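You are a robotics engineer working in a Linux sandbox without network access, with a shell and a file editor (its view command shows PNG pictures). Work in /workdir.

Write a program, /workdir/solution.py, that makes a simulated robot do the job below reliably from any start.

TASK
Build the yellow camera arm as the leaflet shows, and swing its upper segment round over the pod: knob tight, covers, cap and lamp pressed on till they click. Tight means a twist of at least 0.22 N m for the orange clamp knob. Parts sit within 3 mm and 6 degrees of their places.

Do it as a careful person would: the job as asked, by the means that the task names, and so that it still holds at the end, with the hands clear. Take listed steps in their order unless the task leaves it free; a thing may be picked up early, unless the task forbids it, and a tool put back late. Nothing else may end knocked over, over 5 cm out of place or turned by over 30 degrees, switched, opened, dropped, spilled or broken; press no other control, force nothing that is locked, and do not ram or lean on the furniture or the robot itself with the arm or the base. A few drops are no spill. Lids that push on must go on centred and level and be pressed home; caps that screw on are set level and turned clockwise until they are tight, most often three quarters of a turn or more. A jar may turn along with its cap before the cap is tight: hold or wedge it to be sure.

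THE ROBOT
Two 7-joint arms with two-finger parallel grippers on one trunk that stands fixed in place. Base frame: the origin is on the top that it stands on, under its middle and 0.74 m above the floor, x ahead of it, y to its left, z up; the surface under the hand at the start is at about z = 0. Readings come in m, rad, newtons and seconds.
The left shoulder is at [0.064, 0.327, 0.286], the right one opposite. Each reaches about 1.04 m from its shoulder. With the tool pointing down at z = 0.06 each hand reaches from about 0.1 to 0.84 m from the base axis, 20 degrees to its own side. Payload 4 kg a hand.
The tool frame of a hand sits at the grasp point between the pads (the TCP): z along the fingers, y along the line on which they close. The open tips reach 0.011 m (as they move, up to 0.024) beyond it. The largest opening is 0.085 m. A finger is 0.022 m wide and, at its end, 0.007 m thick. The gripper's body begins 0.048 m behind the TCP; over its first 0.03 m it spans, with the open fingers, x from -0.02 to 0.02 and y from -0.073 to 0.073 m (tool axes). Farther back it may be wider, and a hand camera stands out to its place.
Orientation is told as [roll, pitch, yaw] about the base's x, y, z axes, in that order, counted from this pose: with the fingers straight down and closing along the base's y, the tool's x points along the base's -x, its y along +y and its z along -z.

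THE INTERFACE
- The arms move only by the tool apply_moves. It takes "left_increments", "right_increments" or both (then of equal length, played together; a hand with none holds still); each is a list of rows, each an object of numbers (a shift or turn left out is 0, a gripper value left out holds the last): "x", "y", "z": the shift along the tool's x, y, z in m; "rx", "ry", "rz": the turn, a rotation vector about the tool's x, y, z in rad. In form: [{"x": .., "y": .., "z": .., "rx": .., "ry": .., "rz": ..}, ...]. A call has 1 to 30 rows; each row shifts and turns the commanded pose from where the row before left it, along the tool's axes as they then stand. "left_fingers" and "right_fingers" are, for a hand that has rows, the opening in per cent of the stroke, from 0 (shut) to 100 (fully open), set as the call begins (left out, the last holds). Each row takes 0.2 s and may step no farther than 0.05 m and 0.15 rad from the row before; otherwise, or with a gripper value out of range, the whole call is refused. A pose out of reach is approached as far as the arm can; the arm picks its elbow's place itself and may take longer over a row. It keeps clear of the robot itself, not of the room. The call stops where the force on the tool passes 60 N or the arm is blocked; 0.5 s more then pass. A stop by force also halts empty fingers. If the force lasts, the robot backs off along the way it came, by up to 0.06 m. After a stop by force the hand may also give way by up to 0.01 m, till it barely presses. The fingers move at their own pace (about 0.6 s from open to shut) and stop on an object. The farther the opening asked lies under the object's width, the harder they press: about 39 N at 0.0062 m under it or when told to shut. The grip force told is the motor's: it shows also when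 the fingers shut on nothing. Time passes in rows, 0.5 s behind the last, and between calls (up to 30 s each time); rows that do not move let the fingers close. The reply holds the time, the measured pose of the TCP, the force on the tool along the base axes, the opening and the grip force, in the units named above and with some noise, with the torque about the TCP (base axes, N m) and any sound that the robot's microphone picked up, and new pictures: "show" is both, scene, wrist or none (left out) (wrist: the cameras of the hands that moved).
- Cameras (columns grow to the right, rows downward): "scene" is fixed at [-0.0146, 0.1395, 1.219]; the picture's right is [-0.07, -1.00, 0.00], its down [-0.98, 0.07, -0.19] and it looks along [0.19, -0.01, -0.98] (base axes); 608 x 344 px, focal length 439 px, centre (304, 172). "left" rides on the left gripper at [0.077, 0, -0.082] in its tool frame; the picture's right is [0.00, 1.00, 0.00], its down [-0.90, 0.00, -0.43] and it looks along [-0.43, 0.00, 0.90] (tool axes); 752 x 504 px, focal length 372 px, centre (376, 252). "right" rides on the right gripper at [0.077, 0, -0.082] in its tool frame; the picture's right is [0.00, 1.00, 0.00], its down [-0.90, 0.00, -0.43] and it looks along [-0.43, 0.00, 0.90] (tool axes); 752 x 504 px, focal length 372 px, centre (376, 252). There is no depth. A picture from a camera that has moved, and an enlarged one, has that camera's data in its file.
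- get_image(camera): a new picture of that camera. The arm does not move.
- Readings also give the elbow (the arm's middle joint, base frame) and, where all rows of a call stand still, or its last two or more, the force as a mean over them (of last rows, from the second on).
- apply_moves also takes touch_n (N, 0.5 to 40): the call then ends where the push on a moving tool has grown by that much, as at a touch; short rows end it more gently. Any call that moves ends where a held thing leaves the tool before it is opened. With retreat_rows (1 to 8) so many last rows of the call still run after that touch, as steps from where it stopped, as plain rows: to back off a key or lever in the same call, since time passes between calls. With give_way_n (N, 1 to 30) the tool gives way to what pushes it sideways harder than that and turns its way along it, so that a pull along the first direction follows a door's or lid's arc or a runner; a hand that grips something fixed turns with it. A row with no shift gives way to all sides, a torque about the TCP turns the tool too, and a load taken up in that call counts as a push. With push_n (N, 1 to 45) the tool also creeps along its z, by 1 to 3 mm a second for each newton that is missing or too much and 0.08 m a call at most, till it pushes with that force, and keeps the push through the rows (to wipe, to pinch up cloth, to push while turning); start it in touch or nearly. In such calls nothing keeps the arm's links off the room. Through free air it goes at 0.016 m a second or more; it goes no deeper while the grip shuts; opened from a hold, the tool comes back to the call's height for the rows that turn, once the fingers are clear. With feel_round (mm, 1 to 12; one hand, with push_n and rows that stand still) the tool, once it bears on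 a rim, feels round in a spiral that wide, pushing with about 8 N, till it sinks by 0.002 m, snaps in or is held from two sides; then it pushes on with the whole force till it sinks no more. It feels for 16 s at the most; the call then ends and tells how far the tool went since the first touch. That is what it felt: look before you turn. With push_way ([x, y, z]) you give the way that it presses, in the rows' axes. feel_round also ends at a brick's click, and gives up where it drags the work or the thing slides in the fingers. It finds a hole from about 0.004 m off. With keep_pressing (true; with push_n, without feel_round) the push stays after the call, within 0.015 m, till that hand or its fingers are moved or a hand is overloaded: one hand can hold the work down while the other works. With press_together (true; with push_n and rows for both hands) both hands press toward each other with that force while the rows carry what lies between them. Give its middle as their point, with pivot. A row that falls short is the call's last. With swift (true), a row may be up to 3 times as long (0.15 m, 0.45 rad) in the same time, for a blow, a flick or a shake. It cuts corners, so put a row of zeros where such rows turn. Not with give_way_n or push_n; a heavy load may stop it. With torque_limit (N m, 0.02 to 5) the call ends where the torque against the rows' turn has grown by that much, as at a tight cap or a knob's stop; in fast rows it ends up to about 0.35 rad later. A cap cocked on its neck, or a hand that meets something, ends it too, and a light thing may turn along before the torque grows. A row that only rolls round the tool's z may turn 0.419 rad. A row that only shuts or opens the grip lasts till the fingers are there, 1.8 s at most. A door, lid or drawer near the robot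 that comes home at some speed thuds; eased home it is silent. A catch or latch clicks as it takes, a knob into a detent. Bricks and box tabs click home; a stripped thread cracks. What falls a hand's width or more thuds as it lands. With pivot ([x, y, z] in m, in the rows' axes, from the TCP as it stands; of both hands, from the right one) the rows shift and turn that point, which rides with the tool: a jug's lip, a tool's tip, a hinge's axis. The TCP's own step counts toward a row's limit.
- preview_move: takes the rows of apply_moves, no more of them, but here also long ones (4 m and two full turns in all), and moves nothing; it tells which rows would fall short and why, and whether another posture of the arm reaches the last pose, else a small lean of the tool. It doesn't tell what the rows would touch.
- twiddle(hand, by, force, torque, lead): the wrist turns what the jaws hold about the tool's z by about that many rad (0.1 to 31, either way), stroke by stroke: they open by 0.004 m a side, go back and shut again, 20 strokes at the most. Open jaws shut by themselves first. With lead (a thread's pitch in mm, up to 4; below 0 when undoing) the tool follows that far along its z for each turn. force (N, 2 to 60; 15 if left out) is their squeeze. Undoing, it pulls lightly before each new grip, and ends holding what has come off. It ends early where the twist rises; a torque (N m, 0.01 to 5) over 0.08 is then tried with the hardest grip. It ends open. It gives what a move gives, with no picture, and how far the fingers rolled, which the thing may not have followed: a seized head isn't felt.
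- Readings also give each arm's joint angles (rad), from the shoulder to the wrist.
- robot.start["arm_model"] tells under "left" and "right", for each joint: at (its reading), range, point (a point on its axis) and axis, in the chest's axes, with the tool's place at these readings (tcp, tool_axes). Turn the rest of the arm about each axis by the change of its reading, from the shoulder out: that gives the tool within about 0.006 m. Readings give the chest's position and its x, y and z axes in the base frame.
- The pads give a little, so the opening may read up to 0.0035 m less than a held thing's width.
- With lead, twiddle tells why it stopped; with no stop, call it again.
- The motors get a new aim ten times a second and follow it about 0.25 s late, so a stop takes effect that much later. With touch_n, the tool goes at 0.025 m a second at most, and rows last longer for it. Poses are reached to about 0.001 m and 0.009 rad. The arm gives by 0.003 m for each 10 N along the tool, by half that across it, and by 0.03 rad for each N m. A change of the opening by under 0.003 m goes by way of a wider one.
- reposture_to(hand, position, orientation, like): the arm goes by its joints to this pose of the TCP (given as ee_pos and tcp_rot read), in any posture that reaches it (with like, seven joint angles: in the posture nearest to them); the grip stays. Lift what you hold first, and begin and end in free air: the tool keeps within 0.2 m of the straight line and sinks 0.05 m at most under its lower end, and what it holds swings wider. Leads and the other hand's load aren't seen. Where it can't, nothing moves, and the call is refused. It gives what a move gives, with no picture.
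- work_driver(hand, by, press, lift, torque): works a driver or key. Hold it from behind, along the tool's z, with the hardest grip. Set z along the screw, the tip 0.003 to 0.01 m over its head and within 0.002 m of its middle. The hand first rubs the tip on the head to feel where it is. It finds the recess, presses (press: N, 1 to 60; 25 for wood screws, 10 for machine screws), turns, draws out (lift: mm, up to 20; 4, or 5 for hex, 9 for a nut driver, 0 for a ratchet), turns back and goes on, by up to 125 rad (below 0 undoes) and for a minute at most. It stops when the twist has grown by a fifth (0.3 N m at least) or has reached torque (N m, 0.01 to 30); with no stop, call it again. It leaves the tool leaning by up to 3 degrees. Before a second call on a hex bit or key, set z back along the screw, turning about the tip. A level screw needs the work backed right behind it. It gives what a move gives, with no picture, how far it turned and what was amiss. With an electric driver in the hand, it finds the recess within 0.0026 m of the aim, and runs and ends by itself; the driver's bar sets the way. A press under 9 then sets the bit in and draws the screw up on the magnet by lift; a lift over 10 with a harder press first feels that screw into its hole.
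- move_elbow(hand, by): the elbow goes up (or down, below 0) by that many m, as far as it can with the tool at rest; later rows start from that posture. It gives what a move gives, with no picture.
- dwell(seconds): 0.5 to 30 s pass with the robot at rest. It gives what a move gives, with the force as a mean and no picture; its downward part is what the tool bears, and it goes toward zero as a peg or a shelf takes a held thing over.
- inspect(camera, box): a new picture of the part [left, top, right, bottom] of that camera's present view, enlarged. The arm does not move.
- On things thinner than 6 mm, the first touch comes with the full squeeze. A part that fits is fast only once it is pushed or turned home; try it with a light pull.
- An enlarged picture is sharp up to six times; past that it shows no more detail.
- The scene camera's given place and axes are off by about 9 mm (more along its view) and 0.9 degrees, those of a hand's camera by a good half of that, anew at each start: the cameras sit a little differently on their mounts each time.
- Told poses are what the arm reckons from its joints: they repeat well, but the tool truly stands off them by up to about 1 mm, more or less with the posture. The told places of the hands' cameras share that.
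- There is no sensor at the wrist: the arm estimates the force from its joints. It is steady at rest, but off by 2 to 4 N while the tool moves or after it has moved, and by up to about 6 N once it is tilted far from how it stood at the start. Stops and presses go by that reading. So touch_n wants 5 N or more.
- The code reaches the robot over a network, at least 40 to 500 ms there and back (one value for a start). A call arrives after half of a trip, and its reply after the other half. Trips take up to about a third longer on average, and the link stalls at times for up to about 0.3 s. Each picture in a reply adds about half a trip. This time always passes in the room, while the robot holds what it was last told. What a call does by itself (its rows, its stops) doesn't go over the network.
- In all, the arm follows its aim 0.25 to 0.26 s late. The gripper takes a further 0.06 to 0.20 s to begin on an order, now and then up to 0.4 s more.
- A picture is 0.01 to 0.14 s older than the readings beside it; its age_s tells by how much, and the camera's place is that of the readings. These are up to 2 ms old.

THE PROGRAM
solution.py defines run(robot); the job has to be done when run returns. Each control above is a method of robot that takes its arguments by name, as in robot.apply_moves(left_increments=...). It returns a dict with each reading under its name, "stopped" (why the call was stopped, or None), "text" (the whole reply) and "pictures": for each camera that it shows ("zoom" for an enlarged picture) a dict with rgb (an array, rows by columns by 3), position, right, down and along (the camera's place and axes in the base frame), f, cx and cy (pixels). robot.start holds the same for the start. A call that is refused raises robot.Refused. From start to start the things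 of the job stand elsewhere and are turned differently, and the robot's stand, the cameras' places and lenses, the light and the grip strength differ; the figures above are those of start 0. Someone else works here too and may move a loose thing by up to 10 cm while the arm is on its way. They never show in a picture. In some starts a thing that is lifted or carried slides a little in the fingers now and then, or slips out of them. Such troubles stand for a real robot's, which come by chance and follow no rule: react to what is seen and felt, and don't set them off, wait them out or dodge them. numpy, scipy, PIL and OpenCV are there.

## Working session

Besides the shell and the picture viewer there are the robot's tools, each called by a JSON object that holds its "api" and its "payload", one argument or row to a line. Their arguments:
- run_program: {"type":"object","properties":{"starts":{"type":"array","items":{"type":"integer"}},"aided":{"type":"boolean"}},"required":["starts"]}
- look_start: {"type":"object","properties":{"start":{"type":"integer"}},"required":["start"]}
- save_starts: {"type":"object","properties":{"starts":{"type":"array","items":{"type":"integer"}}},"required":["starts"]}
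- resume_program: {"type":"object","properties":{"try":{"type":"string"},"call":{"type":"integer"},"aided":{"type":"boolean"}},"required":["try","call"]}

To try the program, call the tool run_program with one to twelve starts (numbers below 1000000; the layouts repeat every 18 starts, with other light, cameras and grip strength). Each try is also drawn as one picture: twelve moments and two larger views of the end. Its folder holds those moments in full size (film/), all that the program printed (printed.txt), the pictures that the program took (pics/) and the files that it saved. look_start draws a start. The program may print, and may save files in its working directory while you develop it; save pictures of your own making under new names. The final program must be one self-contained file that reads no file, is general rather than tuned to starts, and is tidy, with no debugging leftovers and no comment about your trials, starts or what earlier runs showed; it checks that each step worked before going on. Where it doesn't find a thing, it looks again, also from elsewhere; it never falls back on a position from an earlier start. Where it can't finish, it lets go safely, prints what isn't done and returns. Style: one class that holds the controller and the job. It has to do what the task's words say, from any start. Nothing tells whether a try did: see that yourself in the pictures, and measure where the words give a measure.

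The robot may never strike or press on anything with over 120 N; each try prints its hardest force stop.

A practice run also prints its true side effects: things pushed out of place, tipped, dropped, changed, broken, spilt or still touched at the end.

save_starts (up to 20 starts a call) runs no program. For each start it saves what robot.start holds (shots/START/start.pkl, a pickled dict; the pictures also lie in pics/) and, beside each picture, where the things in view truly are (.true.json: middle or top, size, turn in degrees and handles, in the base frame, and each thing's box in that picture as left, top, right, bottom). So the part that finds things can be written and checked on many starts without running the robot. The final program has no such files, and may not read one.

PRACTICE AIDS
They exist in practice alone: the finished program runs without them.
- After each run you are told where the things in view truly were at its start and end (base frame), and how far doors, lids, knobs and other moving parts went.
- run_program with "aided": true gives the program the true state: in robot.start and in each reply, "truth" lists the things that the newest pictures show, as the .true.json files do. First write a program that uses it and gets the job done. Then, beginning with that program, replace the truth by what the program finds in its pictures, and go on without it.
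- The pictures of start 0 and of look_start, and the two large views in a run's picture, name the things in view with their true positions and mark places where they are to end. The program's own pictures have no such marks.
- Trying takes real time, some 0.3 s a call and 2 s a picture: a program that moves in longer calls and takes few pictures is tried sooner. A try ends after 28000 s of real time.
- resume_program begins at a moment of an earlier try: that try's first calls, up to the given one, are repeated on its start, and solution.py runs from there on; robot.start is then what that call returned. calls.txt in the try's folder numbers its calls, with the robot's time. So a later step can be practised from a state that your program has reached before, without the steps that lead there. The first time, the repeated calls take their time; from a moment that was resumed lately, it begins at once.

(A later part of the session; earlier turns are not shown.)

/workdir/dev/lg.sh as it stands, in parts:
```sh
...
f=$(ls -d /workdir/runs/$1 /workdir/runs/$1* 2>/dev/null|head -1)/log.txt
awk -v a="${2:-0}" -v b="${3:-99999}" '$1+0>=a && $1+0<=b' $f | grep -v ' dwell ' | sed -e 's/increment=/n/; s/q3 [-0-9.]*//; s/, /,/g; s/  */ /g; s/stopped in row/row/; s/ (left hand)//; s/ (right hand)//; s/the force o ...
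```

{"api": "run_program", "payload": {
  "starts": [23,20,22,25,27,30,33,37,39,44],
  "aided": true
}}

```text
start 23: the program ran to its end; ended at 2660 s after 905 calls; force stops 0; side effects: none; picture: runs/024_start23/film.png
truly, at the start (base frame, m): yellow jointed arm middle [-0.17, -0.003, 0.025], turned -80.0 degrees; red locating pin middle [0.294, 0.611, 0.007], turned -8.0 degrees; test pod middle [0.23, -0.173, 0.022], turned 153.0 degrees; thick washer middle [-0.075, 0.577, 0.004], turned 51.0 degrees; nylon sleeve middle [0.327, -0.155, 0.015], turned -162.0 degrees; round camera middle [0.341, 0.443, 0.044], turned 152.0 degrees; long cable cover middle [-0.008, 0.456, 0.007], turned 139.0 degrees; short cable cover middle [0.139, 0.001, 0.007], turned 130.0 degrees; grey elbow cap middle [0.102, -0.127, 0.008], turned 13.0 degrees; green signal lamp middle [-0.058, 0.166, 0.013], turned -165.0 degrees; leaflet middle [0.374, 0.105, 0.133], turned -90.0 degrees; insulating tape middle [0.4, 0.58, 0.01], turned -90.0 degrees; box of wood screws middle [0.41, 0.72, 0.026], turned -84.0 degrees; pen pot middle [0.425, 0.45, 0.049], turned -90.0 degrees; parts holder middle [0.205, 0.53, 0.013], turned -90.0 degrees; tape measure middle [0.425, -0.21, 0.033], turned -110.0 degrees
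truly, at the end (base frame, m): bronze thrust ring middle [0.2, 0.324, 0.135], turned 156.0 degrees; yellow jointed arm middle [-0.17, -0.003, 0.025], turned -80.0 degrees; red locating pin middle [0.294, 0.611, 0.007], turned -8.0 degrees; test pod middle [0.098, 0.09, 0.03], turned -98.0 degrees; thick washer middle [-0.075, 0.577, 0.004], turned 51.0 degrees; nylon sleeve middle [0.327, -0.155, 0.015], turned -162.0 degrees; round camera middle [0.341, 0.443, 0.044], turned 152.0 degrees; orange clamp knob middle [0.023, 0.184, 0.014], turned -121.0 degrees; long cable cover middle [-0.008, 0.456, 0.007], turned 139.0 degrees; short cable cover middle [0.135, -0.003, 0.007], turned 126.0 degrees; grey elbow cap middle [0.102, -0.127, 0.008], turned 13.0 degrees; green signal lamp middle [-0.058, 0.166, 0.013], turned -165.0 degrees
truly, parts that move: camera arm upper segment turns from 0 (shut) to 120 (open) degrees: 0 at the start, 0 to 0 on the way, 0 at the end
DROP pod mid
Trouble: the pod slipped out of the fingers.
Trouble: the pod is not where it was seen.
Trouble: the pod is not where it was seen.
Trouble: the pod sits badly in the fingers.
Trouble: the pod sits badly in the fingers.
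Trouble: the pod was missed.
DROP ring above
Trouble: the ring slipped out of the fingers.
Trouble: the ring is not where it was seen.
Trouble: the ring is not in sight.
Trouble: the ring is not in sight.
Trouble: the ring is not where it was seen.
Trouble: the ring is not where it was seen.
Trouble: the ring is not in sight.
Trouble: the ring is not in sight.
Trouble: the ring is not in sight.
Trouble: the ring is not in sight.
Trouble: the ring is not in sight.
Trouble: the ring is not in sight.
Trouble: the ring is not in sight.
Trouble: the ring is not in sight.
Not done: ring, arm, pin, swing, washer, knob, cap, short, long, sleeve, camera, lamp.

start 20: the program ran to its end; ended at 2022 s after 835 calls; force stops 0; side effects: ca knob on the floor; picture: runs/024_start20/film.png
truly, at the start (base frame, m): bronze thrust ring middle [0.226, 0.288, 0.004], turned 101.0 degrees; yellow jointed arm middle [0.263, -0.24, 0.025], turned 14.0 degrees; red locating pin middle [0.393, 0.235, 0.008], turned -102.0 degrees; test pod middle [0.409, -0.388, 0.022], turned 166.0 degrees; thick washer middle [0.209, 0.392, 0.004], turned 108.0 degrees; nylon sleeve middle [0.198, -0.357, 0.015], turned -97.0 degrees; round camera middle [0.526, 0.369, 0.044], turned 72.0 degrees; orange clamp knob middle [0.408, 0.482, 0.014], turned -127.0 degrees; long cable cover middle [0.177, 0.119, 0.007], turned 11.0 degrees; short cable cover middle [0.506, -0.401, 0.007], turned 42.0 degrees; grey elbow cap middle [0.165, -0.102, 0.008], turned 95.0 degrees; green signal lamp middle [0.283, -0.367, 0.013], turned 113.0 degrees; camera arm upper segment middle [0.324, -0.225, 0.049], turned to 0.0 degrees (shut 0.0, open 120.0); leaflet middle [0.574, -0.095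, 0.133], turned -90.0 degrees; parts holder middle [0.431, 0.303, 0.013], turned -88.0 degrees; pen pot middle [0.625, 0.25, 0.049], turned -90.0 degrees
truly, at the end (base frame, m): yellow jointed arm middle [0.4, 0.058, 0.113], turned -90.0 degrees; thick washer middle [0.4, 0.121, 0.142], turned 78.0 degrees; nylon sleeve middle [0.198, -0.357, 0.015], turned -97.0 degrees; round camera middle [0.526, 0.369, 0.044], turned 72.0 degrees; orange clamp knob middle [-0.047, -0.039, -0.726], turned 48.0 degrees; long cable cover middle [0.177, 0.119, 0.007], turned 11.0 degrees; short cable cover middle [0.506, -0.401, 0.007], turned 42.0 degrees; grey elbow cap middle [0.165, -0.102, 0.008], turned 95.0 degrees; green signal lamp middle [0.283, -0.367, 0.013], turned 113.0 degrees
truly, parts that move: camera arm upper segment turns from 0 (shut) to 120 (open) degrees: 0 at the start, 0 to 119.5 on the way, 119.5 at the end
Trouble: the ring slipped out of the fingers.
DROP pin above
Trouble: the pin slipped out of the fingers.
DROP knob mid
Trouble: the knob slipped out of the fingers.
Trouble: the knob is not in sight.
Trouble: the knob is not in sight.
Trouble: the knob is not in sight.
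Trouble: the knob is not in sight.
Trouble: the knob is not in sight.
Trouble: the knob is not in sight.
Trouble: the knob is not in sight.
Trouble: the knob is not in sight.
Trouble: the knob is not in sight.
Trouble: the knob is not in sight.
Trouble: the knob is not in sight.
Trouble: the knob is not in sight.
Trouble: the knob is not in sight.
Not done: knob, cap, short, long, sleeve, camera, lamp.

start 22: the program ran to its end; ended at 1627 s after 638 calls; force stops 0; side effects: none; picture: runs/024_start22/film.png
truly, at the start (base frame, m): bronze thrust ring middle [0.118, 0.167, 0.004], turned -52.0 degrees; yellow jointed arm middle [0.259, -0.307, 0.025], turned -93.0 degrees; red locating pin middle [0.328, 0.278, 0.007], turned 119.0 degrees; test pod middle [0.372, -0.42, 0.022], turned 177.0 degrees; thick washer middle [0.218, 0.097, 0.004], turned -93.0 degrees; nylon sleeve middle [0.492, -0.518, 0.015], turned 76.0 degrees; round camera middle [0.255, 0.352, 0.044], turned 101.0 degrees; orange clamp knob middle [0.285, 0.164, 0.014], turned 84.0 degrees; long cable cover middle [0.294, 0.461, 0.007], turned -18.0 degrees; short cable cover middle [0.348, -0.245, 0.007], turned -27.0 degrees; grey elbow cap middle [0.24, -0.13, 0.008], turned 169.0 degrees; green signal lamp middle [0.179, -0.206, 0.013], turned -122.0 degrees; camera arm upper segment middle [0.256, -0.37, 0.049], turned to 0.0 degrees (shut 0.0, open 120.0); parts holder middle [0.455, 0.33, 0.013], turned -90.0 degrees; leaflet middle [0.618, -0.069, 0.133], turned -92.0 degrees; pen pot middle [0.675, 0.25, 0.049], turned -90.0 degrees
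truly, at the end (base frame, m): bronze thrust ring middle [0.45, 0.12, 0.084], turned -93.0 degrees; yellow jointed arm middle [0.523, 0.108, 0.028], turned -97.0 degrees; red locating pin middle [0.328, 0.278, 0.007], turned 119.0 degrees; test pod middle [0.348, -0.108, 0.03], turned -139.0 degrees; thick washer middle [0.218, 0.097, 0.004], turned -93.0 degrees; nylon sleeve middle [0.492, -0.518, 0.015], turned 76.0 degrees; round camera middle [0.255, 0.352, 0.044], turned 101.0 degrees; orange clamp knob middle [0.285, 0.164, 0.014], turned 84.0 degrees; long cable cover middle [0.294, 0.461, 0.007], turned -18.0 degrees; short cable cover middle [0.348, -0.245, 0.007], turned -27.0 degrees; grey elbow cap middle [0.24, -0.13, 0.008], turned 169.0 degrees; green signal lamp middle [0.179, -0.206, 0.013], turned -122.0 degrees
truly, parts that move: camera arm upper segment turns from 0 (shut) to 120 (open) degrees: 0 at the start, 0 to 0.6 on the way, 0.6 at the end
Trouble: the arm is not where it was seen.
DROP arm above
Trouble: the arm slipped out of the fingers.
Trouble: the arm is not in sight.
Trouble: the arm is not in sight.
Trouble: the arm is not in sight.
Trouble: the arm is not in sight.
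Trouble: the arm is not in sight.
Trouble: the arm is not in sight.
Trouble: the arm is not in sight.
Trouble: the arm is not in sight.
Trouble: the arm is not in sight.
Trouble: the arm is not in sight.
Trouble: the arm is not in sight.
Trouble: the arm is not in sight.
Not done: arm, pin, swing, washer, knob, cap, short, long, sleeve, camera, lamp.

start 25: the program ran to its end; ended at 991 s after 427 calls; force stops 0; side effects: none; picture: runs/024_start25/film.png
truly, at the start (base frame, m): bronze thrust ring middle [0.225, 0.232, 0.004], turned 176.0 degrees; yellow jointed arm middle [0.237, -0.276, 0.025], turned -99.0 degrees; red locating pin middle [0.305, 0.329, 0.007], turned 161.0 degrees; test pod middle [0.477, -0.427, 0.022], turned -8.0 degrees; thick washer middle [0.298, 0.244, 0.004], turned -151.0 degrees; nylon sleeve middle [0.448, -0.352, 0.015], turned -6.0 degrees; round camera middle [0.33, 0.458, 0.044], turned -170.0 degrees; orange clamp knob middle [0.197, -0.011, 0.014], turned -162.0 degrees; long cable cover middle [0.259, 0.09, 0.007], turned 86.0 degrees; short cable cover middle [0.354, -0.498, 0.007], turned 64.0 degrees; grey elbow cap middle [0.479, -0.528, 0.008], turned -92.0 degrees; green signal lamp middle [0.321, -0.225, 0.013], turned -166.0 degrees; leaflet middle [0.624, -0.145, 0.133], turned -90.0 degrees; camera arm upper segment middle [0.227, -0.338, 0.049], turned to 0.0 degrees (shut 0.0, open 120.0); tape measure middle [0.675, -0.46, 0.033], turned -110.0 degrees; parts holder middle [0.455, 0.28, 0.013], turned -90.0 degrees
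truly, at the end (base frame, m): bronze thrust ring middle [0.45, 0.07, 0.084], turned 134.0 degrees; yellow jointed arm middle [0.45, 0.008, 0.113], turned -90.0 degrees; red locating pin middle [0.45, 0.125, 0.106], turned -76.0 degrees; test pod middle [0.349, -0.158, 0.03], turned 18.0 degrees; thick washer middle [0.45, 0.071, 0.142], turned 179.0 degrees; nylon sleeve middle [0.349, -0.159, 0.141], turned 1.0 degrees; round camera middle [0.35, -0.159, 0.154], turned 124.0 degrees; orange clamp knob middle [0.45, 0.07, 0.159], turned 111.0 degrees; long cable cover middle [0.45, -0.016, 0.118], turned 90.0 degrees; short cable cover middle [0.399, -0.13, 0.149], turned 30.0 degrees; grey elbow cap middle [0.451, -0.1, 0.155], turned -32.0 degrees; green signal lamp middle [0.35, -0.159, 0.205], turned -161.0 degrees
truly, parts that move: camera arm upper segment turns from 0 (shut) to 120 (open) degrees: 0 at the start, 0 to 120.4 on the way, 120 at the end
DROP pod above
Trouble: the pod slipped out of the fingers.
DROP pin look
Trouble: the pin slipped out of the fingers.
DROP short mid
Trouble: the short slipped out of the fingers.
DROP long look
Trouble: the long slipped out of the fingers.
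Trouble: the long is out of reach.
DROP camera mid
Trouble: the camera slipped out of the fingers.
The camera arm is built.

start 27: the program ran to its end; ended at 889 s after 411 calls; force stops 0; side effects: none; picture: runs/024_start27/film.png
truly, at the start (base frame, m): bronze thrust ring middle [0.217, -0.227, 0.004], turned 139.0 degrees; yellow jointed arm middle [0.506, -0.532, 0.025], turned -52.0 degrees; test pod middle [0.695, -0.421, 0.022], turned -54.0 degrees; thick washer middle [0.014, 0.103, 0.004], turned 77.0 degrees; nylon sleeve middle [0.382, -0.366, 0.015], turned -163.0 degrees; round camera middle [0.116, -0.053, 0.044], turned -170.0 degrees; orange clamp knob middle [0.148, 0.06, 0.014], turned 141.0 degrees; long cable cover middle [0.03, -0.124, 0.007], turned -178.0 degrees; short cable cover middle [0.731, -0.348, 0.007], turned -175.0 degrees; grey elbow cap middle [0.371, -0.283, 0.008], turned 156.0 degrees; green signal lamp middle [0.431, -0.324, 0.013], turned 36.0 degrees; leaflet middle [0.614, -0.015, 0.133], turned -45.0 degrees; camera arm upper segment middle [0.544, -0.582, 0.049], turned to 0.0 degrees (shut 0.0, open 120.0); pen pot middle [0.407, 0.265, 0.049], turned -45.0 degrees
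truly, at the end (base frame, m): yellow jointed arm middle [0.383, -0.031, 0.113], turned -46.0 degrees; red locating pin middle [0.301, 0.053, 0.106], turned 128.0 degrees; test pod middle [0.429, -0.22, 0.03], turned -37.0 degrees; thick washer middle [0.339, 0.015, 0.142], turned -109.0 degrees; nylon sleeve middle [0.382, -0.366, 0.015], turned -163.0 degrees; round camera middle [0.116, -0.053, 0.044], turned -170.0 degrees; orange clamp knob middle [0.339, 0.014, 0.159], turned 69.0 degrees; long cable cover middle [0.372, -0.088, 0.015], turned -49.0 degrees; short cable cover middle [0.442, -0.166, 0.149], turned -106.0 degrees; grey elbow cap middle [0.458, -0.108, 0.157], turned 170.0 degrees; green signal lamp middle [0.431, -0.324, 0.013], turned 36.0 degrees
truly, parts that move: camera arm upper segment turns from 0 (shut) to 120 (open) degrees: 0 at the start, 0 to 120.3 on the way, 120.2 at the end
DROP pod mid
Trouble: the pod slipped out of the fingers.
DROP washer look
Trouble: the washer slipped out of the fingers.
DROP cap above
Trouble: the cap slipped out of the fingers.
DROP long mid
Trouble: the long slipped out of the fingers.
Trouble: the long is out of reach.
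Trouble: the long is out of reach.
Trouble: the long is out of reach.
Trouble: the long is out of reach.
Trouble: the long is out of reach.
Trouble: the long is out of reach.
Trouble: the long is out of reach.
Trouble: the long is out of reach.
Trouble: the long is out of reach.
Trouble: the long is out of reach.
Trouble: the long is out of reach.
Trouble: the long is out of reach.
Trouble: the long is out of reach.
Not done: long, sleeve, camera, lamp.

start 30: the program ran to its end; ended at 1596 s after 688 calls; force stops 0; side effects: none; picture: runs/024_start30/film.png
truly, at the start (base frame, m): bronze thrust ring middle [0.181, 0.116, 0.004], turned -70.0 degrees; yellow jointed arm middle [0.184, -0.236, 0.025], turned 93.0 degrees; red locating pin middle [0.561, 0.283, 0.007], turned 176.0 degrees; test pod middle [0.552, -0.364, 0.022], turned -114.0 degrees; thick washer middle [0.296, 0.426, 0.004], turned 82.0 degrees; nylon sleeve middle [0.352, -0.169, 0.015], turned 167.0 degrees; round camera middle [0.336, 0.342, 0.044], turned -63.0 degrees; orange clamp knob middle [0.279, 0.074, 0.014], turned 122.0 degrees; long cable cover middle [0.175, 0.415, 0.007], turned 92.0 degrees; short cable cover middle [0.184, -0.021, 0.007], turned -14.0 degrees; grey elbow cap middle [0.289, -0.351, 0.008], turned -82.0 degrees; green signal lamp middle [0.385, -0.262, 0.013], turned -3.0 degrees; camera arm upper segment middle [0.181, -0.173, 0.049], turned to 0.0 degrees (shut 0.0, open 120.0); leaflet middle [0.617, -0.011, 0.133], turned -90.0 degrees; parts holder middle [0.455, 0.38, 0.013], turned -90.0 degrees; pen pot middle [0.675, 0.3, 0.049], turned -90.0 degrees
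truly, at the end (base frame, m): bronze thrust ring middle [0.45, 0.17, 0.084], turned 119.0 degrees; yellow jointed arm middle [0.288, 0.078, 0.031], turned -119.0 degrees; red locating pin middle [0.561, 0.283, 0.007], turned 176.0 degrees; test pod middle [0.344, -0.057, 0.035], turned -97.0 degrees; thick washer middle [0.296, 0.426, 0.004], turned 82.0 degrees; nylon sleeve middle [0.352, -0.169, 0.015], turned 167.0 degrees; round camera middle [0.336, 0.342, 0.044], turned -63.0 degrees; orange clamp knob middle [0.24, 0.118, 0.014], turned 124.0 degrees; long cable cover middle [0.175, 0.415, 0.007], turned 92.0 degrees; short cable cover middle [0.154, -0.014, 0.007], turned -39.0 degrees; grey elbow cap middle [0.289, -0.351, 0.008], turned -82.0 degrees; green signal lamp middle [0.385, -0.262, 0.013], turned -3.0 degrees
truly, parts that move: camera arm upper segment turns from 0 (shut) to 120 (open) degrees: 0 at the start, 0 to 3.4 on the way, 3.4 at the end
Trouble: the ring was missed.
DROP ring mid
Trouble: the ring slipped out of the fingers.
DROP arm mid
Trouble: the arm slipped out of the fingers.
Trouble: the arm is not in sight.
Trouble: the arm is not in sight.
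Trouble: the arm is not in sight.
Trouble: the arm is not in sight.
Trouble: the arm is not in sight.
Trouble: the arm is not in sight.
Trouble: the arm is not in sight.
Trouble: the arm is not in sight.
Trouble: the arm is not in sight.
Trouble: the arm is not in sight.
Trouble: the arm is not in sight.
Trouble: the arm is not in sight.
Trouble: the arm is not in sight.
Not done: arm, pin, swing, washer, knob, cap, short, long, sleeve, camera, lamp.

start 33: the program ran to its end; ended at 1922 s after 716 calls; force stops 0; side effects: none; picture: runs/024_start33/film.png
truly, at the start (base frame, m): bronze thrust ring middle [0.252, 0.353, 0.004], turned 7.0 degrees; yellow jointed arm middle [0.174, -0.123, 0.025], turned 101.0 degrees; red locating pin middle [0.191, 0.606, 0.007], turned 41.0 degrees; test pod middle [0.487, -0.344, 0.022], turned -16.0 degrees; thick washer middle [0.158, 0.264, 0.004], turned 90.0 degrees; nylon sleeve middle [0.375, -0.087, 0.015], turned 19.0 degrees; round camera middle [0.317, 0.33, 0.027], turned 1.0 degrees; orange clamp knob middle [0.253, 0.136, 0.014], turned 11.0 degrees; long cable cover middle [0.443, 0.545, 0.007], turned -83.0 degrees; short cable cover middle [0.337, -0.162, 0.007], turned 28.0 degrees; green signal lamp middle [0.426, -0.237, 0.013], turned 18.0 degrees; leaflet middle [0.617, 0.044, 0.133], turned -90.0 degrees
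truly, at the end (base frame, m): bronze thrust ring middle [0.45, 0.27, 0.084], turned 178.0 degrees; yellow jointed arm middle [0.458, 0.211, 0.12], turned -93.0 degrees; red locating pin middle [0.191, 0.606, 0.007], turned 41.0 degrees; test pod middle [0.348, 0.042, 0.03], turned 29.0 degrees; thick washer middle [0.158, 0.264, 0.004], turned 90.0 degrees; nylon sleeve middle [0.375, -0.087, 0.015], turned 19.0 degrees; round camera middle [0.33, 0.201, 0.027], turned 31.0 degrees; orange clamp knob middle [0.253, 0.136, 0.014], turned 11.0 degrees; long cable cover middle [0.443, 0.545, 0.007], turned -83.0 degrees; short cable cover middle [0.337, -0.162, 0.007], turned 28.0 degrees; green signal lamp middle [0.426, -0.237, 0.013], turned 18.0 degrees
truly, parts that move: camera arm upper segment turns from 0 (shut) to 120 (open) degrees: 0 at the start, 0 to 0 on the way, 0 at the end
DROP ring mid
Trouble: the ring slipped out of the fingers.
DROP arm above
Trouble: the arm slipped out of the fingers.
Trouble: the arm is not in sight.
Trouble: the arm is not in sight.
Trouble: the arm is not in sight.
Trouble: the arm is not in sight.
Trouble: the arm is not in sight.
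Trouble: the arm is not in sight.
Trouble: the arm is not in sight.
Trouble: the arm is not in sight.
Trouble: the arm is not in sight.
Trouble: the arm is not in sight.
Trouble: the arm is not in sight.
Trouble: the arm is not in sight.
Trouble: the arm is not in sight.
Not done: arm, pin, swing, washer, knob, cap, short, long, sleeve, camera, lamp.

start 37: the program ran to its end; ended at 1691 s after 707 calls; force stops 8, the hardest at 68 N; side effects: none; picture: runs/024_start37/film.png
truly, at the start (base frame, m): bronze thrust ring middle [0.168, 0.237, 0.004], turned 122.0 degrees; yellow jointed arm middle [0.171, -0.126, 0.025], turned 67.0 degrees; red locating pin middle [0.585, 0.338, 0.007], turned -4.0 degrees; test pod middle [0.462, -0.202, 0.022], turned 131.0 degrees; thick washer middle [0.33, 0.484, 0.004], turned -96.0 degrees; nylon sleeve middle [0.475, -0.058, 0.015], turned -101.0 degrees; round camera middle [0.226, 0.467, 0.044], turned 69.0 degrees; orange clamp knob middle [0.319, 0.569, 0.014], turned 146.0 degrees; long cable cover middle [0.522, 0.646, 0.007], turned -105.0 degrees; short cable cover middle [0.305, -0.13, 0.007], turned -85.0 degrees; grey elbow cap middle [0.404, -0.117, 0.008], turned -117.0 degrees; green signal lamp middle [0.175, 0.107, 0.013], turned 63.0 degrees; camera arm upper segment middle [0.196, -0.067, 0.049], turned to 0.0 degrees (shut 0.0, open 120.0); leaflet middle [0.625, 0.042, 0.133], turned -90.0 degrees; parts holder middle [0.455, 0.48, 0.013], turned -90.0 degrees; pen pot middle [0.675, 0.4, 0.049], turned -90.0 degrees
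truly, at the end (base frame, m): yellow jointed arm middle [0.449, 0.208, 0.113], turned -91.0 degrees; red locating pin middle [0.45, 0.325, 0.107], turned -99.0 degrees; test pod middle [0.348, 0.041, 0.03], turned 128.0 degrees; thick washer middle [0.449, 0.271, 0.142], turned -130.0 degrees; nylon sleeve middle [0.475, -0.058, 0.015], turned -101.0 degrees; round camera middle [0.226, 0.467, 0.044], turned 69.0 degrees; orange clamp knob middle [0.45, 0.27, 0.161], turned 54.0 degrees; long cable cover middle [0.522, 0.646, 0.007], turned -105.0 degrees; short cable cover middle [0.305, -0.13, 0.007], turned -85.0 degrees; grey elbow cap middle [0.404, -0.117, 0.008], turned -117.0 degrees; green signal lamp middle [0.175, 0.107, 0.013], turned 63.0 degrees
truly, parts that move: camera arm upper segment turns from 0 (shut) to 120 (open) degrees: 0 at the start, 0 to 120.8 on the way, 120.6 at the end
DROP pod mid
Trouble: the pod slipped out of the fingers.
DROP knob mid
Trouble: the knob slipped out of the fingers.
Trouble: the knob did not get tight.
Trouble: the right arm was held up on its way.
Trouble: the right arm was held up on its way.
Trouble: the right arm was held up on its way.
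Trouble: the knob slipped out of the fingers.
Trouble: the knob slipped out of the fingers.
Trouble: the knob slipped out of the fingers.
Trouble: the left arm was held up on its way.
Trouble: the knob slipped out of the fingers.
Trouble: the knob slipped out of the fingers.
Trouble: the knob slipped out of the fingers.
Trouble: the knob is not where it was seen.
Trouble: the knob slipped out of the fingers.
Not done: knob, cap, short, long, sleeve, camera, lamp.

start 39: the program ran to its end; ended at 1699 s after 711 calls; force stops 0; side effects: none; picture: runs/024_start39/film.png
truly, at the start (base frame, m): bronze thrust ring middle [0.069, 0.103, 0.004], turned -62.0 degrees; yellow jointed arm middle [0.364, -0.259, 0.025], turned -23.0 degrees; red locating pin middle [0.256, -0.001, 0.007], turned 172.0 degrees; test pod middle [0.362, -0.422, 0.022], turned -157.0 degrees; thick washer middle [0.183, 0.019, 0.004], turned 140.0 degrees; nylon sleeve middle [0.227, -0.116, 0.015], turned 40.0 degrees; round camera middle [0.285, 0.194, 0.044], turned 75.0 degrees; orange clamp knob middle [0.098, 0.206, 0.014], turned -105.0 degrees; long cable cover middle [0.206, 0.276, 0.007], turned -76.0 degrees; short cable cover middle [0.163, -0.231, 0.007], turned 31.0 degrees; grey elbow cap middle [0.521, -0.4, 0.008], turned -69.0 degrees; green signal lamp middle [0.292, -0.41, 0.013], turned 51.0 degrees; camera arm upper segment middle [0.422, -0.284, 0.049], turned to 0.0 degrees (shut 0.0, open 120.0); leaflet middle [0.624, -0.13, 0.133], turned -89.0 degrees; parts holder middle [0.455, 0.28, 0.013], turned -90.0 degrees; pen pot middle [0.675, 0.2, 0.049], turned -90.0 degrees
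truly, at the end (base frame, m): bronze thrust ring middle [0.45, 0.07, 0.084], turned -133.0 degrees; yellow jointed arm middle [0.341, -0.026, 0.045], turned -42.0 degrees; red locating pin middle [0.256, -0.001, 0.007], turned 172.0 degrees; test pod middle [0.347, -0.159, 0.03], turned 76.0 degrees; thick washer middle [0.183, 0.019, 0.004], turned 140.0 degrees; nylon sleeve middle [0.227, -0.116, 0.015], turned 40.0 degrees; round camera middle [0.285, 0.194, 0.044], turned 75.0 degrees; orange clamp knob middle [0.098, 0.206, 0.014], turned -105.0 degrees; long cable cover middle [0.206, 0.276, 0.007], turned -76.0 degrees; short cable cover middle [0.163, -0.231, 0.007], turned 31.0 degrees; grey elbow cap middle [0.521, -0.4, 0.008], turned -69.0 degrees; green signal lamp middle [0.292, -0.41, 0.013], turned 51.0 degrees
truly, parts that move: camera arm upper segment turns from 0 (shut) to 120 (open) degrees: 0 at the start, 0 to 0.6 on the way, 0.6 at the end
DROP pod look
Trouble: the pod slipped out of the fingers.
DROP ring above
Trouble: the ring slipped out of the fingers.
DROP arm above
Trouble: the arm slipped out of the fingers.
Trouble: the arm is not in sight.
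Trouble: the arm is not in sight.
Trouble: the arm is not in sight.
Trouble: the arm is not in sight.
Trouble: the arm is not in sight.
Trouble: the arm is not in sight.
Trouble: the arm is not in sight.
Trouble: the arm is not in sight.
Trouble: the arm is not in sight.
Trouble: the arm is not in sight.
Trouble: the arm is not in sight.
Trouble: the arm is not in sight.
Trouble: the arm is not in sight.
Not done: arm, pin, swing, washer, knob, cap, short, long, sleeve, camera, lamp.

start 44: the program ran to its end; ended at 1725 s after 721 calls; force stops 0; side effects: none; picture: runs/024_start44/film.png
truly, at the start (base frame, m): bronze thrust ring middle [0.247, 0.18, 0.004], turned 87.0 degrees; yellow jointed arm middle [0.169, -0.094, 0.025], turned 117.0 degrees; red locating pin middle [0.334, 0.271, 0.007], turned 85.0 degrees; test pod middle [0.256, -0.327, 0.022], turned -87.0 degrees; thick washer middle [0.237, 0.109, 0.004], turned -38.0 degrees; nylon sleeve middle [0.458, -0.472, 0.015], turned 118.0 degrees; round camera middle [0.136, 0.252, 0.044], turned -131.0 degrees; orange clamp knob middle [0.331, 0.384, 0.014], turned -41.0 degrees; long cable cover middle [0.268, 0.527, 0.007], turned 2.0 degrees; short cable cover middle [0.355, -0.392, 0.007], turned -166.0 degrees; grey elbow cap middle [0.456, -0.274, 0.008], turned 66.0 degrees; green signal lamp middle [0.465, -0.335, 0.013], turned -145.0 degrees; tape measure middle [0.675, -0.36, 0.033], turned -110.0 degrees; leaflet middle [0.619, -0.029, 0.133], turned -90.0 degrees; two-way radio middle [0.67, -0.48, 0.093], turned -78.0 degrees; camera arm upper segment middle [0.14, -0.038, 0.049], turned to 0.0 degrees (shut 0.0, open 120.0)
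truly, at the end (base frame, m): bronze thrust ring middle [0.45, 0.17, 0.084], turned 116.0 degrees; yellow jointed arm middle [0.412, -0.108, 0.033], turned 83.0 degrees; red locating pin middle [0.334, 0.271, 0.007], turned 85.0 degrees; test pod middle [0.347, -0.06, 0.03], turned -125.0 degrees; thick washer middle [0.237, 0.109, 0.004], turned -38.0 degrees; nylon sleeve middle [0.458, -0.472, 0.015], turned 118.0 degrees; round camera middle [0.136, 0.252, 0.044], turned -131.0 degrees; orange clamp knob middle [0.331, 0.384, 0.014], turned -41.0 degrees; long cable cover middle [0.268, 0.527, 0.007], turned 2.0 degrees; short cable cover middle [0.355, -0.392, 0.007], turned -166.0 degrees; grey elbow cap middle [0.456, -0.274, 0.008], turned 66.0 degrees; green signal lamp middle [0.465, -0.335, 0.013], turned -145.0 degrees
truly, parts that move: camera arm upper segment turns from 0 (shut) to 120 (open) degrees: 0 at the start, 0 to 0 on the way, -0 at the end
DROP pod mid
Trouble: the pod slipped out of the fingers.
DROP ring mid
Trouble: the ring slipped out of the fingers.
DROP arm mid
Trouble: the arm slipped out of the fingers.
Trouble: the arm is not in sight.
Trouble: the arm is not in sight.
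Trouble: the arm is not in sight.
Trouble: the arm is not in sight.
Trouble: the arm is not in sight.
Trouble: the arm is not in sight.
Trouble: the arm is not in sight.
Trouble: the arm is not in sight.
Trouble: the arm is not in sight.
Trouble: the arm is not in sight.
Trouble: the arm is not in sight.
Trouble: the arm is not in sight.
Trouble: the arm is not in sight.
Not done: arm, pin, swing, washer, knob, cap, short, long, sleeve, camera, lamp.
```

```bash
cd /workdir; awk '/DROP knob/{p=1} p' runs/024_start37/log.txt | grep -v "dwell\| repos \|apply . increment=18" | sed -e 's/increment=/n/; s/, /,/g; s/  */ /g; s/force=20.0 torque=0.32 lead=1.25//' | cut -c1-230 | awk '/did not get tight/{print; exit} {print}' | grep -v " apply .*\] $" | awk '!/twidd/ || ++c<3 || /STOP/'; grep -c twidd runs/024_start37/log.txt; grep twidd runs/024_start37/log.txt | tail -2 | cut -c1-250
```

```text
 466.2 PRINT DROP knob mid
 467.5 LOSE knob
 468.8 PRINT Trouble: the knob slipped out of the fingers.
 468.8 ===== knob #247
 473.6 VIEW 38 left zoom 1.0
 473.6 SEEN shor93 long85 came82 hold77 cap77 slee73 lamp72 knob43
 483.6 VIEW 39 left zoom 1.0
 483.6 SEEN shor93 long85 came82 hold77 cap77 lamp74 slee73 knob43
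 492.8 VIEW 40 left zoom 1.0
 492.8 SEEN shor93 long85 came82 hold79 cap77 lamp74 slee73 knob43
 500.2 VIEW 41 left zoom 1.0
 500.2 SEEN shor93 long85 came82 hold79 cap77 lamp74 slee73 knob43
 511.8 VIEW 42 left zoom 1.0
 511.8 SEEN shor93 long85 came82 hold79 cap77 lamp74 slee73 knob43
 517.1 VIEW 43 left zoom 1.0
 517.1 SEEN shor93 long85 came82 hold79 cap77 lamp74 slee73 knob43
 525.9 VIEW 44 left zoom 3.1
 525.9 fit knob [-0.3,0.0,-2.4,0.0,3.0,0.1] sup 0.62 n 318 err [-0.6,-1.2,-2.5] tilt 54
 525.9 PLAN knob True [0.0,0.0] lean 55 ('right',2.5,0.0)
 553.3 VIEW 45 right zoom 3.5
 553.3 fit knob [-1.0,-0.2,2.9,0.0,-1.8,-0.2] sup 0.67 n 283 err [0.3,-0.7,0.4] tilt 54
 565.6 VIEW 46 right zoom 2.6
 565.6 fit knob [0.3,0.0,0.6,-0.0,-4.1,-0.0] sup 0.76 n 230 err [1.2,0.1,0.5] tilt 0
 565.6 fit rig [-0.7,0.6,0.0,0.0,0.0,-0.0] sup 0.52 n 9 
 569.7 #291 apply r n10 touch_n=10.0 p [455.0,262.1,185.0] w38.2 g29 F [1.2,-0.2,-1.0] STOP stopped in row 8 (right hand): the force on the tool changed by as much as was asked; the commanded pose now lies on the row's line,as far
 571.5 #292 apply r n8 touch_n=10.0 p [455.0,261.9,185.0] w38.2 g28 F [1.9,-1.2,0.4] STOP stopped in row 6 (right hand): the force on the tool changed by as much as was asked; the commanded pose now lies on the row's line,as far a
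 573.2 #293 apply r n8 touch_n=10.0 p [456.0,261.4,184.7] w38.2 g29 F [2.0,-0.9,0.8] STOP stopped in row 5 (right hand): the force on the tool changed by as much as was asked; the commanded pose now lies on the row's line,as far a
 575.0 #294 apply r n8 touch_n=10.0 p [456.0,260.3,182.5] w38.2 g29 F [4.6,-1.5,-0.4] STOP stopped in row 5 (right hand): the force on the tool changed by as much as was asked; the commanded pose now lies on the row's line,as far 
 581.3 #295 apply r n8 push_n=15.0 feel_roun=3.0 p [456.0,260.8,176.1] w38.2 g29 F [3.4,-1.1,1.2] STOP the right tool went since the first touch: [0.0001,0.0,-0.0001] | stopped in row 8 (right hand): it sank and bears again,or is 
 581.3 SEAT knob 7.1 [0.9,-0.6,7.1] tilt 59
 585.0 #297 apply r n9 p [449.5,269.4,177.0] w55.8 g0 F [1.2,0.6,2.5] right hand out of reach,approached as far as the arm can: row 8 (row 8: joint 4 at its end (1 is at the shoulder); short by 0.002 m and 0.052 rad)
 590.7 #298 twidd r by=0.5  p [447.7,265.7,177.1] w56.9 g0 F [0.3,1.0,2.5] ('q',[0.99,1.19,0.16,0.24,-0.19,1.69,0.77]) fingers rolled: 0.506 | strokes: 2
 592.1 #299 apply r n5 p [448.3,267.5,176.4] w56.9 g0 F [0.1,0.6,2.0] right hand out of reach,approached as far as the arm can: row 2 (row 2: joint 4 at its end (1 is at the shoulder); short by 0.003 m and 0.07 rad)
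 598.0 #300 twidd r by=0.5  p [449.8,258.6,176.8] w56.9 g0 F [0.1,-0.6,0.6] ('q',[1.0,1.2,0.23,0.21,-0.24,1.73,0.46]) fingers rolled: 0.506 | strokes: 2
 600.5 #301 apply r n7 p [448.5,264.1,176.6] w56.9 g0 F [-1.5,-0.3,0.9] right hand out of reach,approached as far as the arm can: row 4 (row 4: joint 4 at its end (1 is at the shoulder); short by 0.004 m and 0.14 rad)
 609.0 #303 apply r n8 p [449.7,264.0,176.2] w56.9 g0 F [-0.9,-1.2,1.7] right hand out of reach,approached as far as the arm can: row 4 (row 4: joint 4 at its end (1 is at the shoulder); short by 0.003 m and 0.07 rad)
 617.5 #305 apply r n8 p [448.8,263.7,176.1] w57.3 g0 F [0.5,-1.1,-0.3] right hand out of reach,approached as far as the arm can: row 4 (row 4: joint 4 at its end (1 is at the shoulder); short by 0.003 m and 0.07 rad)
 625.5 #307 apply r n8 p [449.0,265.3,175.3] w56.9 g0 F [1.2,-1.2,1.4] right hand out of reach,approached as far as the arm can: row 4 (row 4: joint 4 at its end (1 is at the shoulder); short by 0.004 m and 0.122 rad)
 633.3 #309 apply r n9 p [449.2,265.6,175.0] w56.9 g0 F [0.5,-0.3,1.5] right hand out of reach,approached as far as the arm can: row 4 (row 4: joint 4 at its end (1 is at the shoulder); short by 0.003 m and 0.07 rad)
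 641.3 #311 apply r n9 p [449.0,268.0,177.1] w57.7 g0 F [1.3,0.7,2.1] right hand out of reach,approached as far as the arm can: row 3 (row 3: joint 4 at its end (1 is at the shoulder); short by 0.003 m and 0.122 rad)
 649.9 #313 apply r n10 p [448.7,268.0,176.3] w56.9 g0 F [-0.3,-0.6,2.4] right hand out of reach,approached as far as the arm can: row 6 (row 6: joint 4 at its end (1 is at the shoulder); short by 0.003 m and 0.14 rad)
 657.1 #315 apply r n8 p [450.3,268.4,177.0] w56.9 g0 F [-0.8,-0.5,0.5] right hand out of reach,approached as far as the arm can: row 2 (row 2: joint 4 at its end (1 is at the shoulder); short by 0.003 m and 0.07 rad)
 664.6 #317 apply r n11 p [448.6,268.5,175.2] w57.7 g0 F [-0.8,-0.1,0.1] right hand out of reach,approached as far as the arm can: row 6 (row 6: joint 4 at its end (1 is at the shoulder); short by 0.002 m and 0.07 rad)
 671.9 #319 apply r n9 p [448.3,267.5,175.7] w56.9 g0 F [-0.1,-1.5,1.4] right hand out of reach,approached as far as the arm can: row 5 (row 5: joint 4 at its end (1 is at the shoulder); short by 0.003 m and 0.14 rad)
 678.7 #321 apply r n9 p [449.3,267.9,175.1] w57.7 g0 F [-0.7,1.0,0.1] right hand out of reach,approached as far as the arm can: row 3 (row 3: joint 4 at its end (1 is at the shoulder); short by 0.003 m and 0.122 rad)
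 686.2 #323 apply r n11 p [448.5,267.7,175.3] w56.9 g0 F [-0.5,-0.8,0.1] right hand out of reach,approached as far as the arm can: row 6 (row 6: joint 4 at its end (1 is at the shoulder); short by 0.003 m and 0.07 rad)
 693.1 #325 apply r n8 p [450.1,268.0,174.9] w55.8 g0 F [0.1,0.2,0.9] right hand out of reach,approached as far as the arm can: row 2 (row 2: joint 4 at its end (1 is at the shoulder); short by 0.003 m and 0.07 rad)
 700.3 #327 apply r n10 p [449.2,268.3,174.5] w57.7 g0 F [-0.1,0.1,-0.3] right hand out of reach,approached as far as the arm can: row 4 (row 4: joint 4 at its end (1 is at the shoulder); short by 0.003 m and 0.14 rad)
 707.5 #329 apply r n11 p [448.9,267.9,174.7] w58.1 g0 F [0.6,-0.4,0.3] right hand out of reach,approached as far as the arm can: row 6 (row 6: joint 4 at its end (1 is at the shoulder); short by 0.003 m and 0.07 rad)
 714.9 #331 apply r n9 p [449.6,268.1,174.0] w58.1 g0 F [0.4,-1.1,0.8] right hand out of reach,approached as far as the arm can: row 3 (row 3: joint 4 at its end (1 is at the shoulder); short by 0.003 m and 0.07 rad)
 722.6 #333 apply r n10 p [448.2,267.7,174.2] w56.9 g0 F [0.2,-0.1,1.6] right hand out of reach,approached as far as the arm can: row 6 (row 6: joint 4 at its end (1 is at the shoulder); short by 0.003 m and 0.14 rad)
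 730.6 #335 apply r n9 p [449.0,268.2,174.4] w56.9 g0 F [0.2,0.8,3.2] right hand out of reach,approached as far as the arm can: row 4 (row 4: joint 4 at its end (1 is at the shoulder); short by 0.003 m and 0.14 rad)
 737.7 #337 apply r n10 p [448.9,268.3,174.1] w58.5 g0 F [-1.1,-0.7,0.9] right hand out of reach,approached as far as the arm can: row 4 (row 4: joint 4 at its end (1 is at the shoulder); short by 0.003 m and 0.122 rad)
 745.7 #339 apply r n11 p [449.8,268.7,175.2] w55.8 g0 F [-1.2,0.0,0.6] right hand out of reach,approached as far as the arm can: row 4 (row 4: joint 4 at its end (1 is at the shoulder); short by 0.003 m and 0.122 rad)
 753.5 #341 apply r n11 p [448.5,268.4,173.8] w58.5 g0 F [1.6,-1.2,2.1] right hand out of reach,approached as far as the arm can: row 6 (row 6: joint 4 at its end (1 is at the shoulder); short by 0.002 m and 0.07 rad)
 761.6 #343 apply r n10 p [448.5,268.7,174.2] w58.5 g0 F [1.0,1.0,0.0] right hand out of reach,approached as far as the arm can: row 6 (row 6: joint 4 at its end (1 is at the shoulder); short by 0.003 m and 0.122 rad)
 769.3 #345 apply r n9 p [449.2,269.1,174.0] w57.7 g0 F [0.6,-2.1,0.2] right hand out of reach,approached as far as the arm can: row 4 (row 4: joint 4 at its end (1 is at the shoulder); short by 0.002 m and 0.07 rad)
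 777.5 #347 apply r n9 p [448.9,268.5,173.8] w57.7 g0 F [1.3,1.7,2.0] right hand out of reach,approached as far as the arm can: row 5 (row 5: joint 4 at its end (1 is at the shoulder); short by 0.002 m and 0.07 rad)
 786.2 #349 apply r n8 p [448.9,267.8,173.8] w58.5 g0 F [1.5,-0.6,1.1] right hand out of reach,approached as far as the arm can: row 5 (row 5: joint 4 at its end (1 is at the shoulder); short by 0.003 m and 0.14 rad)
 793.5 #351 apply r n8 p [448.2,267.0,173.4] w57.7 g0 F [-0.7,1.2,0.7] right hand out of reach,approached as far as the arm can: row 5 (row 5: joint 4 at its end (1 is at the shoulder); short by 0.003 m and 0.122 rad)
 802.1 #353 apply r n8 p [450.5,269.2,173.6] w56.9 g0 F [0.6,1.1,1.2] right hand out of reach,approached as far as the arm can: row 2 (row 2: joint 4 at its end (1 is at the shoulder); short by 0.002 m and 0.07 rad)
 810.5 #355 apply r n10 p [448.6,269.2,174.2] w57.3 g0 F [0.5,2.4,2.0] right hand out of reach,approached as far as the arm can: row 6 (row 6: joint 4 at its end (1 is at the shoulder); short by 0.003 m and 0.14 rad)
 818.3 #357 apply r n9 p [449.0,269.4,174.3] w55.8 g0 F [-0.9,-0.8,0.5] right hand out of reach,approached as far as the arm can: row 3 (row 3: joint 4 at its end (1 is at the shoulder); short by 0.002 m and 0.122 rad)
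 825.8 #359 apply r n11 p [448.3,268.9,173.4] w58.1 g0 F [-0.8,0.4,1.3] right hand out of reach,approached as far as the arm can: row 5 (row 5: joint 4 at its end (1 is at the shoulder); short by 0.002 m and 0.07 rad)
 833.2 #361 apply r n10 p [448.8,268.4,173.0] w56.9 g0 F [1.2,-0.4,1.3] right hand out of reach,approached as far as the arm can: row 5 (row 5: joint 4 at its end (1 is at the shoulder); short by 0.003 m and 0.14 rad)
 840.3 #363 apply r n10 p [449.2,268.5,172.7] w57.7 g0 F [0.4,-0.9,0.6] right hand out of reach,approached as far as the arm can: row 3 (row 3: joint 4 at its end (1 is at the shoulder); short by 0.002 m and 0.07 rad)
 847.9 #365 apply r n11 p [448.3,268.9,172.6] w57.3 g0 F [-1.8,1.4,1.7] right hand out of reach,approached as far as the arm can: row 6 (row 6: joint 4 at its end (1 is at the shoulder); short by 0.003 m and 0.14 rad)
 855.4 #367 apply r n10 p [449.0,268.2,172.5] w55.8 g0 F [-0.6,-0.6,1.8] right hand out of reach,approached as far as the arm can: row 5 (row 5: joint 4 at its end (1 is at the shoulder); short by 0.003 m and 0.07 rad)
 862.5 #369 apply r n9 p [449.5,268.2,172.9] w57.7 g0 F [-0.3,-0.4,-0.2] right hand out of reach,approached as far as the arm can: row 3 (row 3: joint 4 at its end (1 is at the shoulder); short by 0.003 m and 0.07 rad)
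 870.7 #371 apply r n10 p [448.3,267.3,172.2] w57.3 g0 F [1.0,0.1,1.8] right hand out of reach,approached as far as the arm can: row 6 (row 6: joint 4 at its end (1 is at the shoulder); short by 0.003 m and 0.14 rad)
 877.9 #373 apply r n9 p [449.3,268.6,172.8] w56.9 g0 F [0.4,-1.5,2.4] right hand out of reach,approached as far as the arm can: row 4 (row 4: joint 4 at its end (1 is at the shoulder); short by 0.003 m and 0.14 rad)
 885.2 #375 apply r n10 p [449.3,269.1,172.9] w58.5 g0 F [-0.2,0.6,-0.6] right hand out of reach,approached as far as the arm can: row 4 (row 4: joint 4 at its end (1 is at the shoulder); short by 0.003 m and 0.122 rad)
 892.4 #377 apply r n11 p [449.6,269.3,172.3] w56.9 g0 F [0.7,0.2,0.6] right hand out of reach,approached as far as the arm can: row 4 (row 4: joint 4 at its end (1 is at the shoulder); short by 0.003 m and 0.122 rad)
 900.2 #379 apply r n11 p [448.6,268.6,172.2] w58.5 g0 F [0.4,0.6,1.5] right hand out of reach,approached as far as the arm can: row 7 (row 7: joint 4 at its end (1 is at the shoulder); short by 0.003 m and 0.14 rad)
 908.0 #381 apply r n9 p [448.5,267.9,172.7] w58.5 g0 F [1.2,0.0,1.7] right hand out of reach,approached as far as the arm can: row 5 (row 5: joint 4 at its end (1 is at the shoulder); short by 0.002 m and 0.07 rad)
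 914.9 #383 apply r n8 p [449.9,268.5,172.1] w58.5 g0 F [0.7,0.2,1.0] right hand out of reach,approached as far as the arm can: row 2 (row 2: joint 4 at its end (1 is at the shoulder); short by 0.002 m and 0.07 rad)
 922.0 #385 apply r n10 p [448.9,269.1,172.1] w58.5 g0 F [2.5,0.0,0.2] right hand out of reach,approached as far as the arm can: row 4 (row 4: joint 4 at its end (1 is at the shoulder); short by 0.003 m and 0.07 rad)
 929.4 #387 apply r n10 p [449.9,269.5,171.2] w57.7 g0 F [-1.3,0.9,1.0] right hand out of reach,approached as far as the arm can: row 4 (row 4: joint 4 at its end (1 is at the shoulder); short by 0.003 m and 0.14 rad)
 936.7 #389 apply r n11 p [448.6,269.0,170.9] w57.7 g0 F [-1.4,0.7,0.9] right hand out of reach,approached as far as the arm can: row 5 (row 5: joint 4 at its end (1 is at the shoulder); short by 0.002 m and 0.07 rad)
 943.6 #391 apply r n10 p [448.5,269.4,172.1] w58.5 g0 F [2.0,-0.7,0.6] right hand out of reach,approached as far as the arm can: row 5 (row 5: joint 4 at its end (1 is at the shoulder); short by 0.002 m and 0.14 rad)
 950.5 #393 apply r n10 p [449.9,269.6,172.2] w57.3 g0 F [-0.1,0.1,1.2] right hand out of reach,approached as far as the arm can: row 2 (row 2: joint 4 at its end (1 is at the shoulder); short by 0.002 m and 0.07 rad)
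 958.3 #395 apply r n12 p [448.5,268.8,171.1] w58.5 g0 F [1.5,-1.3,2.1] right hand out of reach,approached as far as the arm can: row 7 (row 7: joint 4 at its end (1 is at the shoulder); short by 0.003 m and 0.07 rad)
 965.1 #397 apply r n9 p [449.2,269.9,171.0] w58.5 g0 F [-1.1,0.4,0.4] right hand out of reach,approached as far as the arm can: row 2 (row 2: joint 4 at its end (1 is at the shoulder); short by 0.002 m and 0.07 rad)
 972.5 #399 apply r n11 p [449.0,269.2,170.2] w57.3 g0 F [-1.6,-0.5,1.3] right hand out of reach,approached as far as the arm can: row 4 (row 4: joint 4 at its end (1 is at the shoulder); short by 0.002 m and 0.07 rad)
 980.0 #401 apply r n12 p [448.2,268.9,170.6] w58.5 g0 F [0.2,0.6,1.6] right hand out of reach,approached as far as the arm can: row 6 (row 6: joint 4 at its end (1 is at the shoulder); short by 0.002 m and 0.07 rad)
 987.5 #403 apply r n10 p [448.9,267.8,171.2] w58.1 g0 F [0.7,0.4,1.2] right hand out of reach,approached as far as the arm can: row 6 (row 6: joint 4 at its end (1 is at the shoulder); short by 0.003 m and 0.14 rad)
 994.7 #405 apply r n9 p [450.3,268.7,170.8] w57.3 g0 F [1.7,-0.2,2.3] right hand out of reach,approached as far as the arm can: row 3 (row 3: joint 4 at its end (1 is at the shoulder); short by 0.002 m and 0.122 rad)
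1002.2 #407 apply r n11 p [448.2,267.9,171.4] w58.5 g0 F [0.8,3.0,0.9] right hand out of reach,approached as far as the arm can: row 6 (row 6: joint 4 at its end (1 is at the shoulder); short by 0.003 m and 0.07 rad)
1009.3 #409 apply r n9 p [448.7,267.9,171.5] w58.5 g0 F [0.0,0.5,1.1] right hand out of reach,approached as far as the arm can: row 5 (row 5: joint 4 at its end (1 is at the shoulder); short by 0.003 m and 0.14 rad)
1017.7 #411 apply r n9 p [448.5,267.7,171.0] w56.9 g0 F [-0.1,-0.3,1.2] right hand out of reach,approached as far as the arm can: row 6 (row 6: joint 4 at its end (1 is at the shoulder); short by 0.003 m and 0.122 rad)
1024.2 #413 apply r n8 p [448.8,268.9,171.0] w56.9 g0 F [1.2,1.3,0.8] right hand out of reach,approached as far as the arm can: row 4 (row 4: joint 4 at its end (1 is at the shoulder); short by 0.003 m and 0.07 rad)
1031.3 #415 apply r n8 p [448.9,269.1,170.9] w58.5 g0 F [1.3,-0.6,-0.4] right hand out of reach,approached as far as the arm can: row 3 (row 3: joint 4 at its end (1 is at the shoulder); short by 0.002 m and 0.07 rad)
1038.8 #417 apply r n9 p [449.5,268.6,170.7] w56.9 g0 F [0.4,-1.3,0.2] right hand out of reach,approached as far as the arm can: row 6 (row 6: joint 4 at its end (1 is at the shoulder); short by 0.003 m and 0.07 rad)
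1045.8 #419 apply r n7 p [448.4,268.7,170.2] w57.3 g0 F [-0.3,-0.8,0.7] right hand out of reach,approached as far as the arm can: row 5 (row 5: joint 4 at its end (1 is at the shoulder); short by 0.003 m and 0.14 rad)
1053.6 #421 apply r n7 p [448.3,268.5,169.9] w58.5 g0 F [-1.2,0.2,1.6] right hand out of reach,approached as far as the arm can: row 4 (row 4: joint 4 at its end (1 is at the shoulder); short by 0.002 m and 0.07 rad)
1061.4 #423 apply r n5 p [450.1,269.3,170.4] w56.9 g0 F [1.2,-0.4,0.5] right hand out of reach,approached as far as the arm can: row 2 (row 2: joint 4 at its end (1 is at the shoulder); short by 0.002 m and 0.105 rad)
1068.7 #425 apply r n8 p [448.6,269.0,169.8] w58.1 g0 F [2.1,-1.5,-0.2] right hand out of reach,approached as far as the arm can: row 5 (row 5: joint 4 at its end (1 is at the shoulder); short by 0.003 m and 0.122 rad)
1076.4 #427 apply r n8 p [449.3,269.1,169.7] w56.9 g0 F [-1.0,-0.8,1.2] right hand out of reach,approached as far as the arm can: row 4 (row 4: joint 4 at its end (1 is at the shoulder); short by 0.002 m and 0.07 rad)
1084.3 #429 apply r n8 p [448.7,268.5,170.0] w58.5 g0 F [0.8,0.8,0.5] right hand out of reach,approached as far as the arm can: row 5 (row 5: joint 4 at its end (1 is at the shoulder); short by 0.002 m and 0.07 rad)
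1092.2 #431 apply r n8 p [448.7,269.3,169.7] w57.7 g0 F [0.0,0.6,1.7] right hand out of reach,approached as far as the arm can: row 4 (row 4: joint 4 at its end (1 is at the shoulder); short by 0.002 m and 0.052 rad)
1099.3 #433 apply r n8 p [449.8,269.4,169.8] w58.1 g0 F [-0.2,0.8,0.6] right hand out of reach,approached as far as the arm can: row 3 (row 3: joint 4 at its end (1 is at the shoulder); short by 0.002 m and 0.14 rad)
1104.2 #434 twidd r by=0.5  p [449.9,269.3,169.5] w37.8 g29 F [5.0,2.6,0.0] ('q',[1.02,1.29,1.94,0.02,-1.95,1.84,0.5]) STOP fingers rolled: 0.07 | strokes: 3 | stopped: the arm has no room for the strokes
1105.3 #435 apply r n5 p [449.8,269.3,169.6] w37.8 g29 F [11.0,12.1,-11.3] right hand out of reach,approached as far as the arm can: row 2 (row 2: joint 4 at its end (1 is at the shoulder); short by 0.013 m and 0.0 rad)
1105.3 LOSE knob
1105.3 PRINT Trouble: the knob did not get tight.
69
1098.0  #432 twidd r by=0.5 force=20.0 torque=0.32 lead=1.25 p [450.9, 270.3, 169.7] w58.1 g0 F [-0.1, -0.3, 0.1] ('q', [1.03, 1.3, 1.91, 0.05, -1.9, 1.84, 0.32])  fingers rolled: 0.506 | strokes: 1
1104.2  #434 twidd r by=0.5 force=20.0 torque=0.32 lead=1.25 p [449.9, 269.3, 169.5] w37.8 g29 F [5.0, 2.6, 0.0] ('q', [1.02, 1.29, 1.94, 0.02, -1.95, 1.84, 0.5]) STOP fingers rolled: 0.07 | strokes: 3 | stopped: the arm has no room for the strokes
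```

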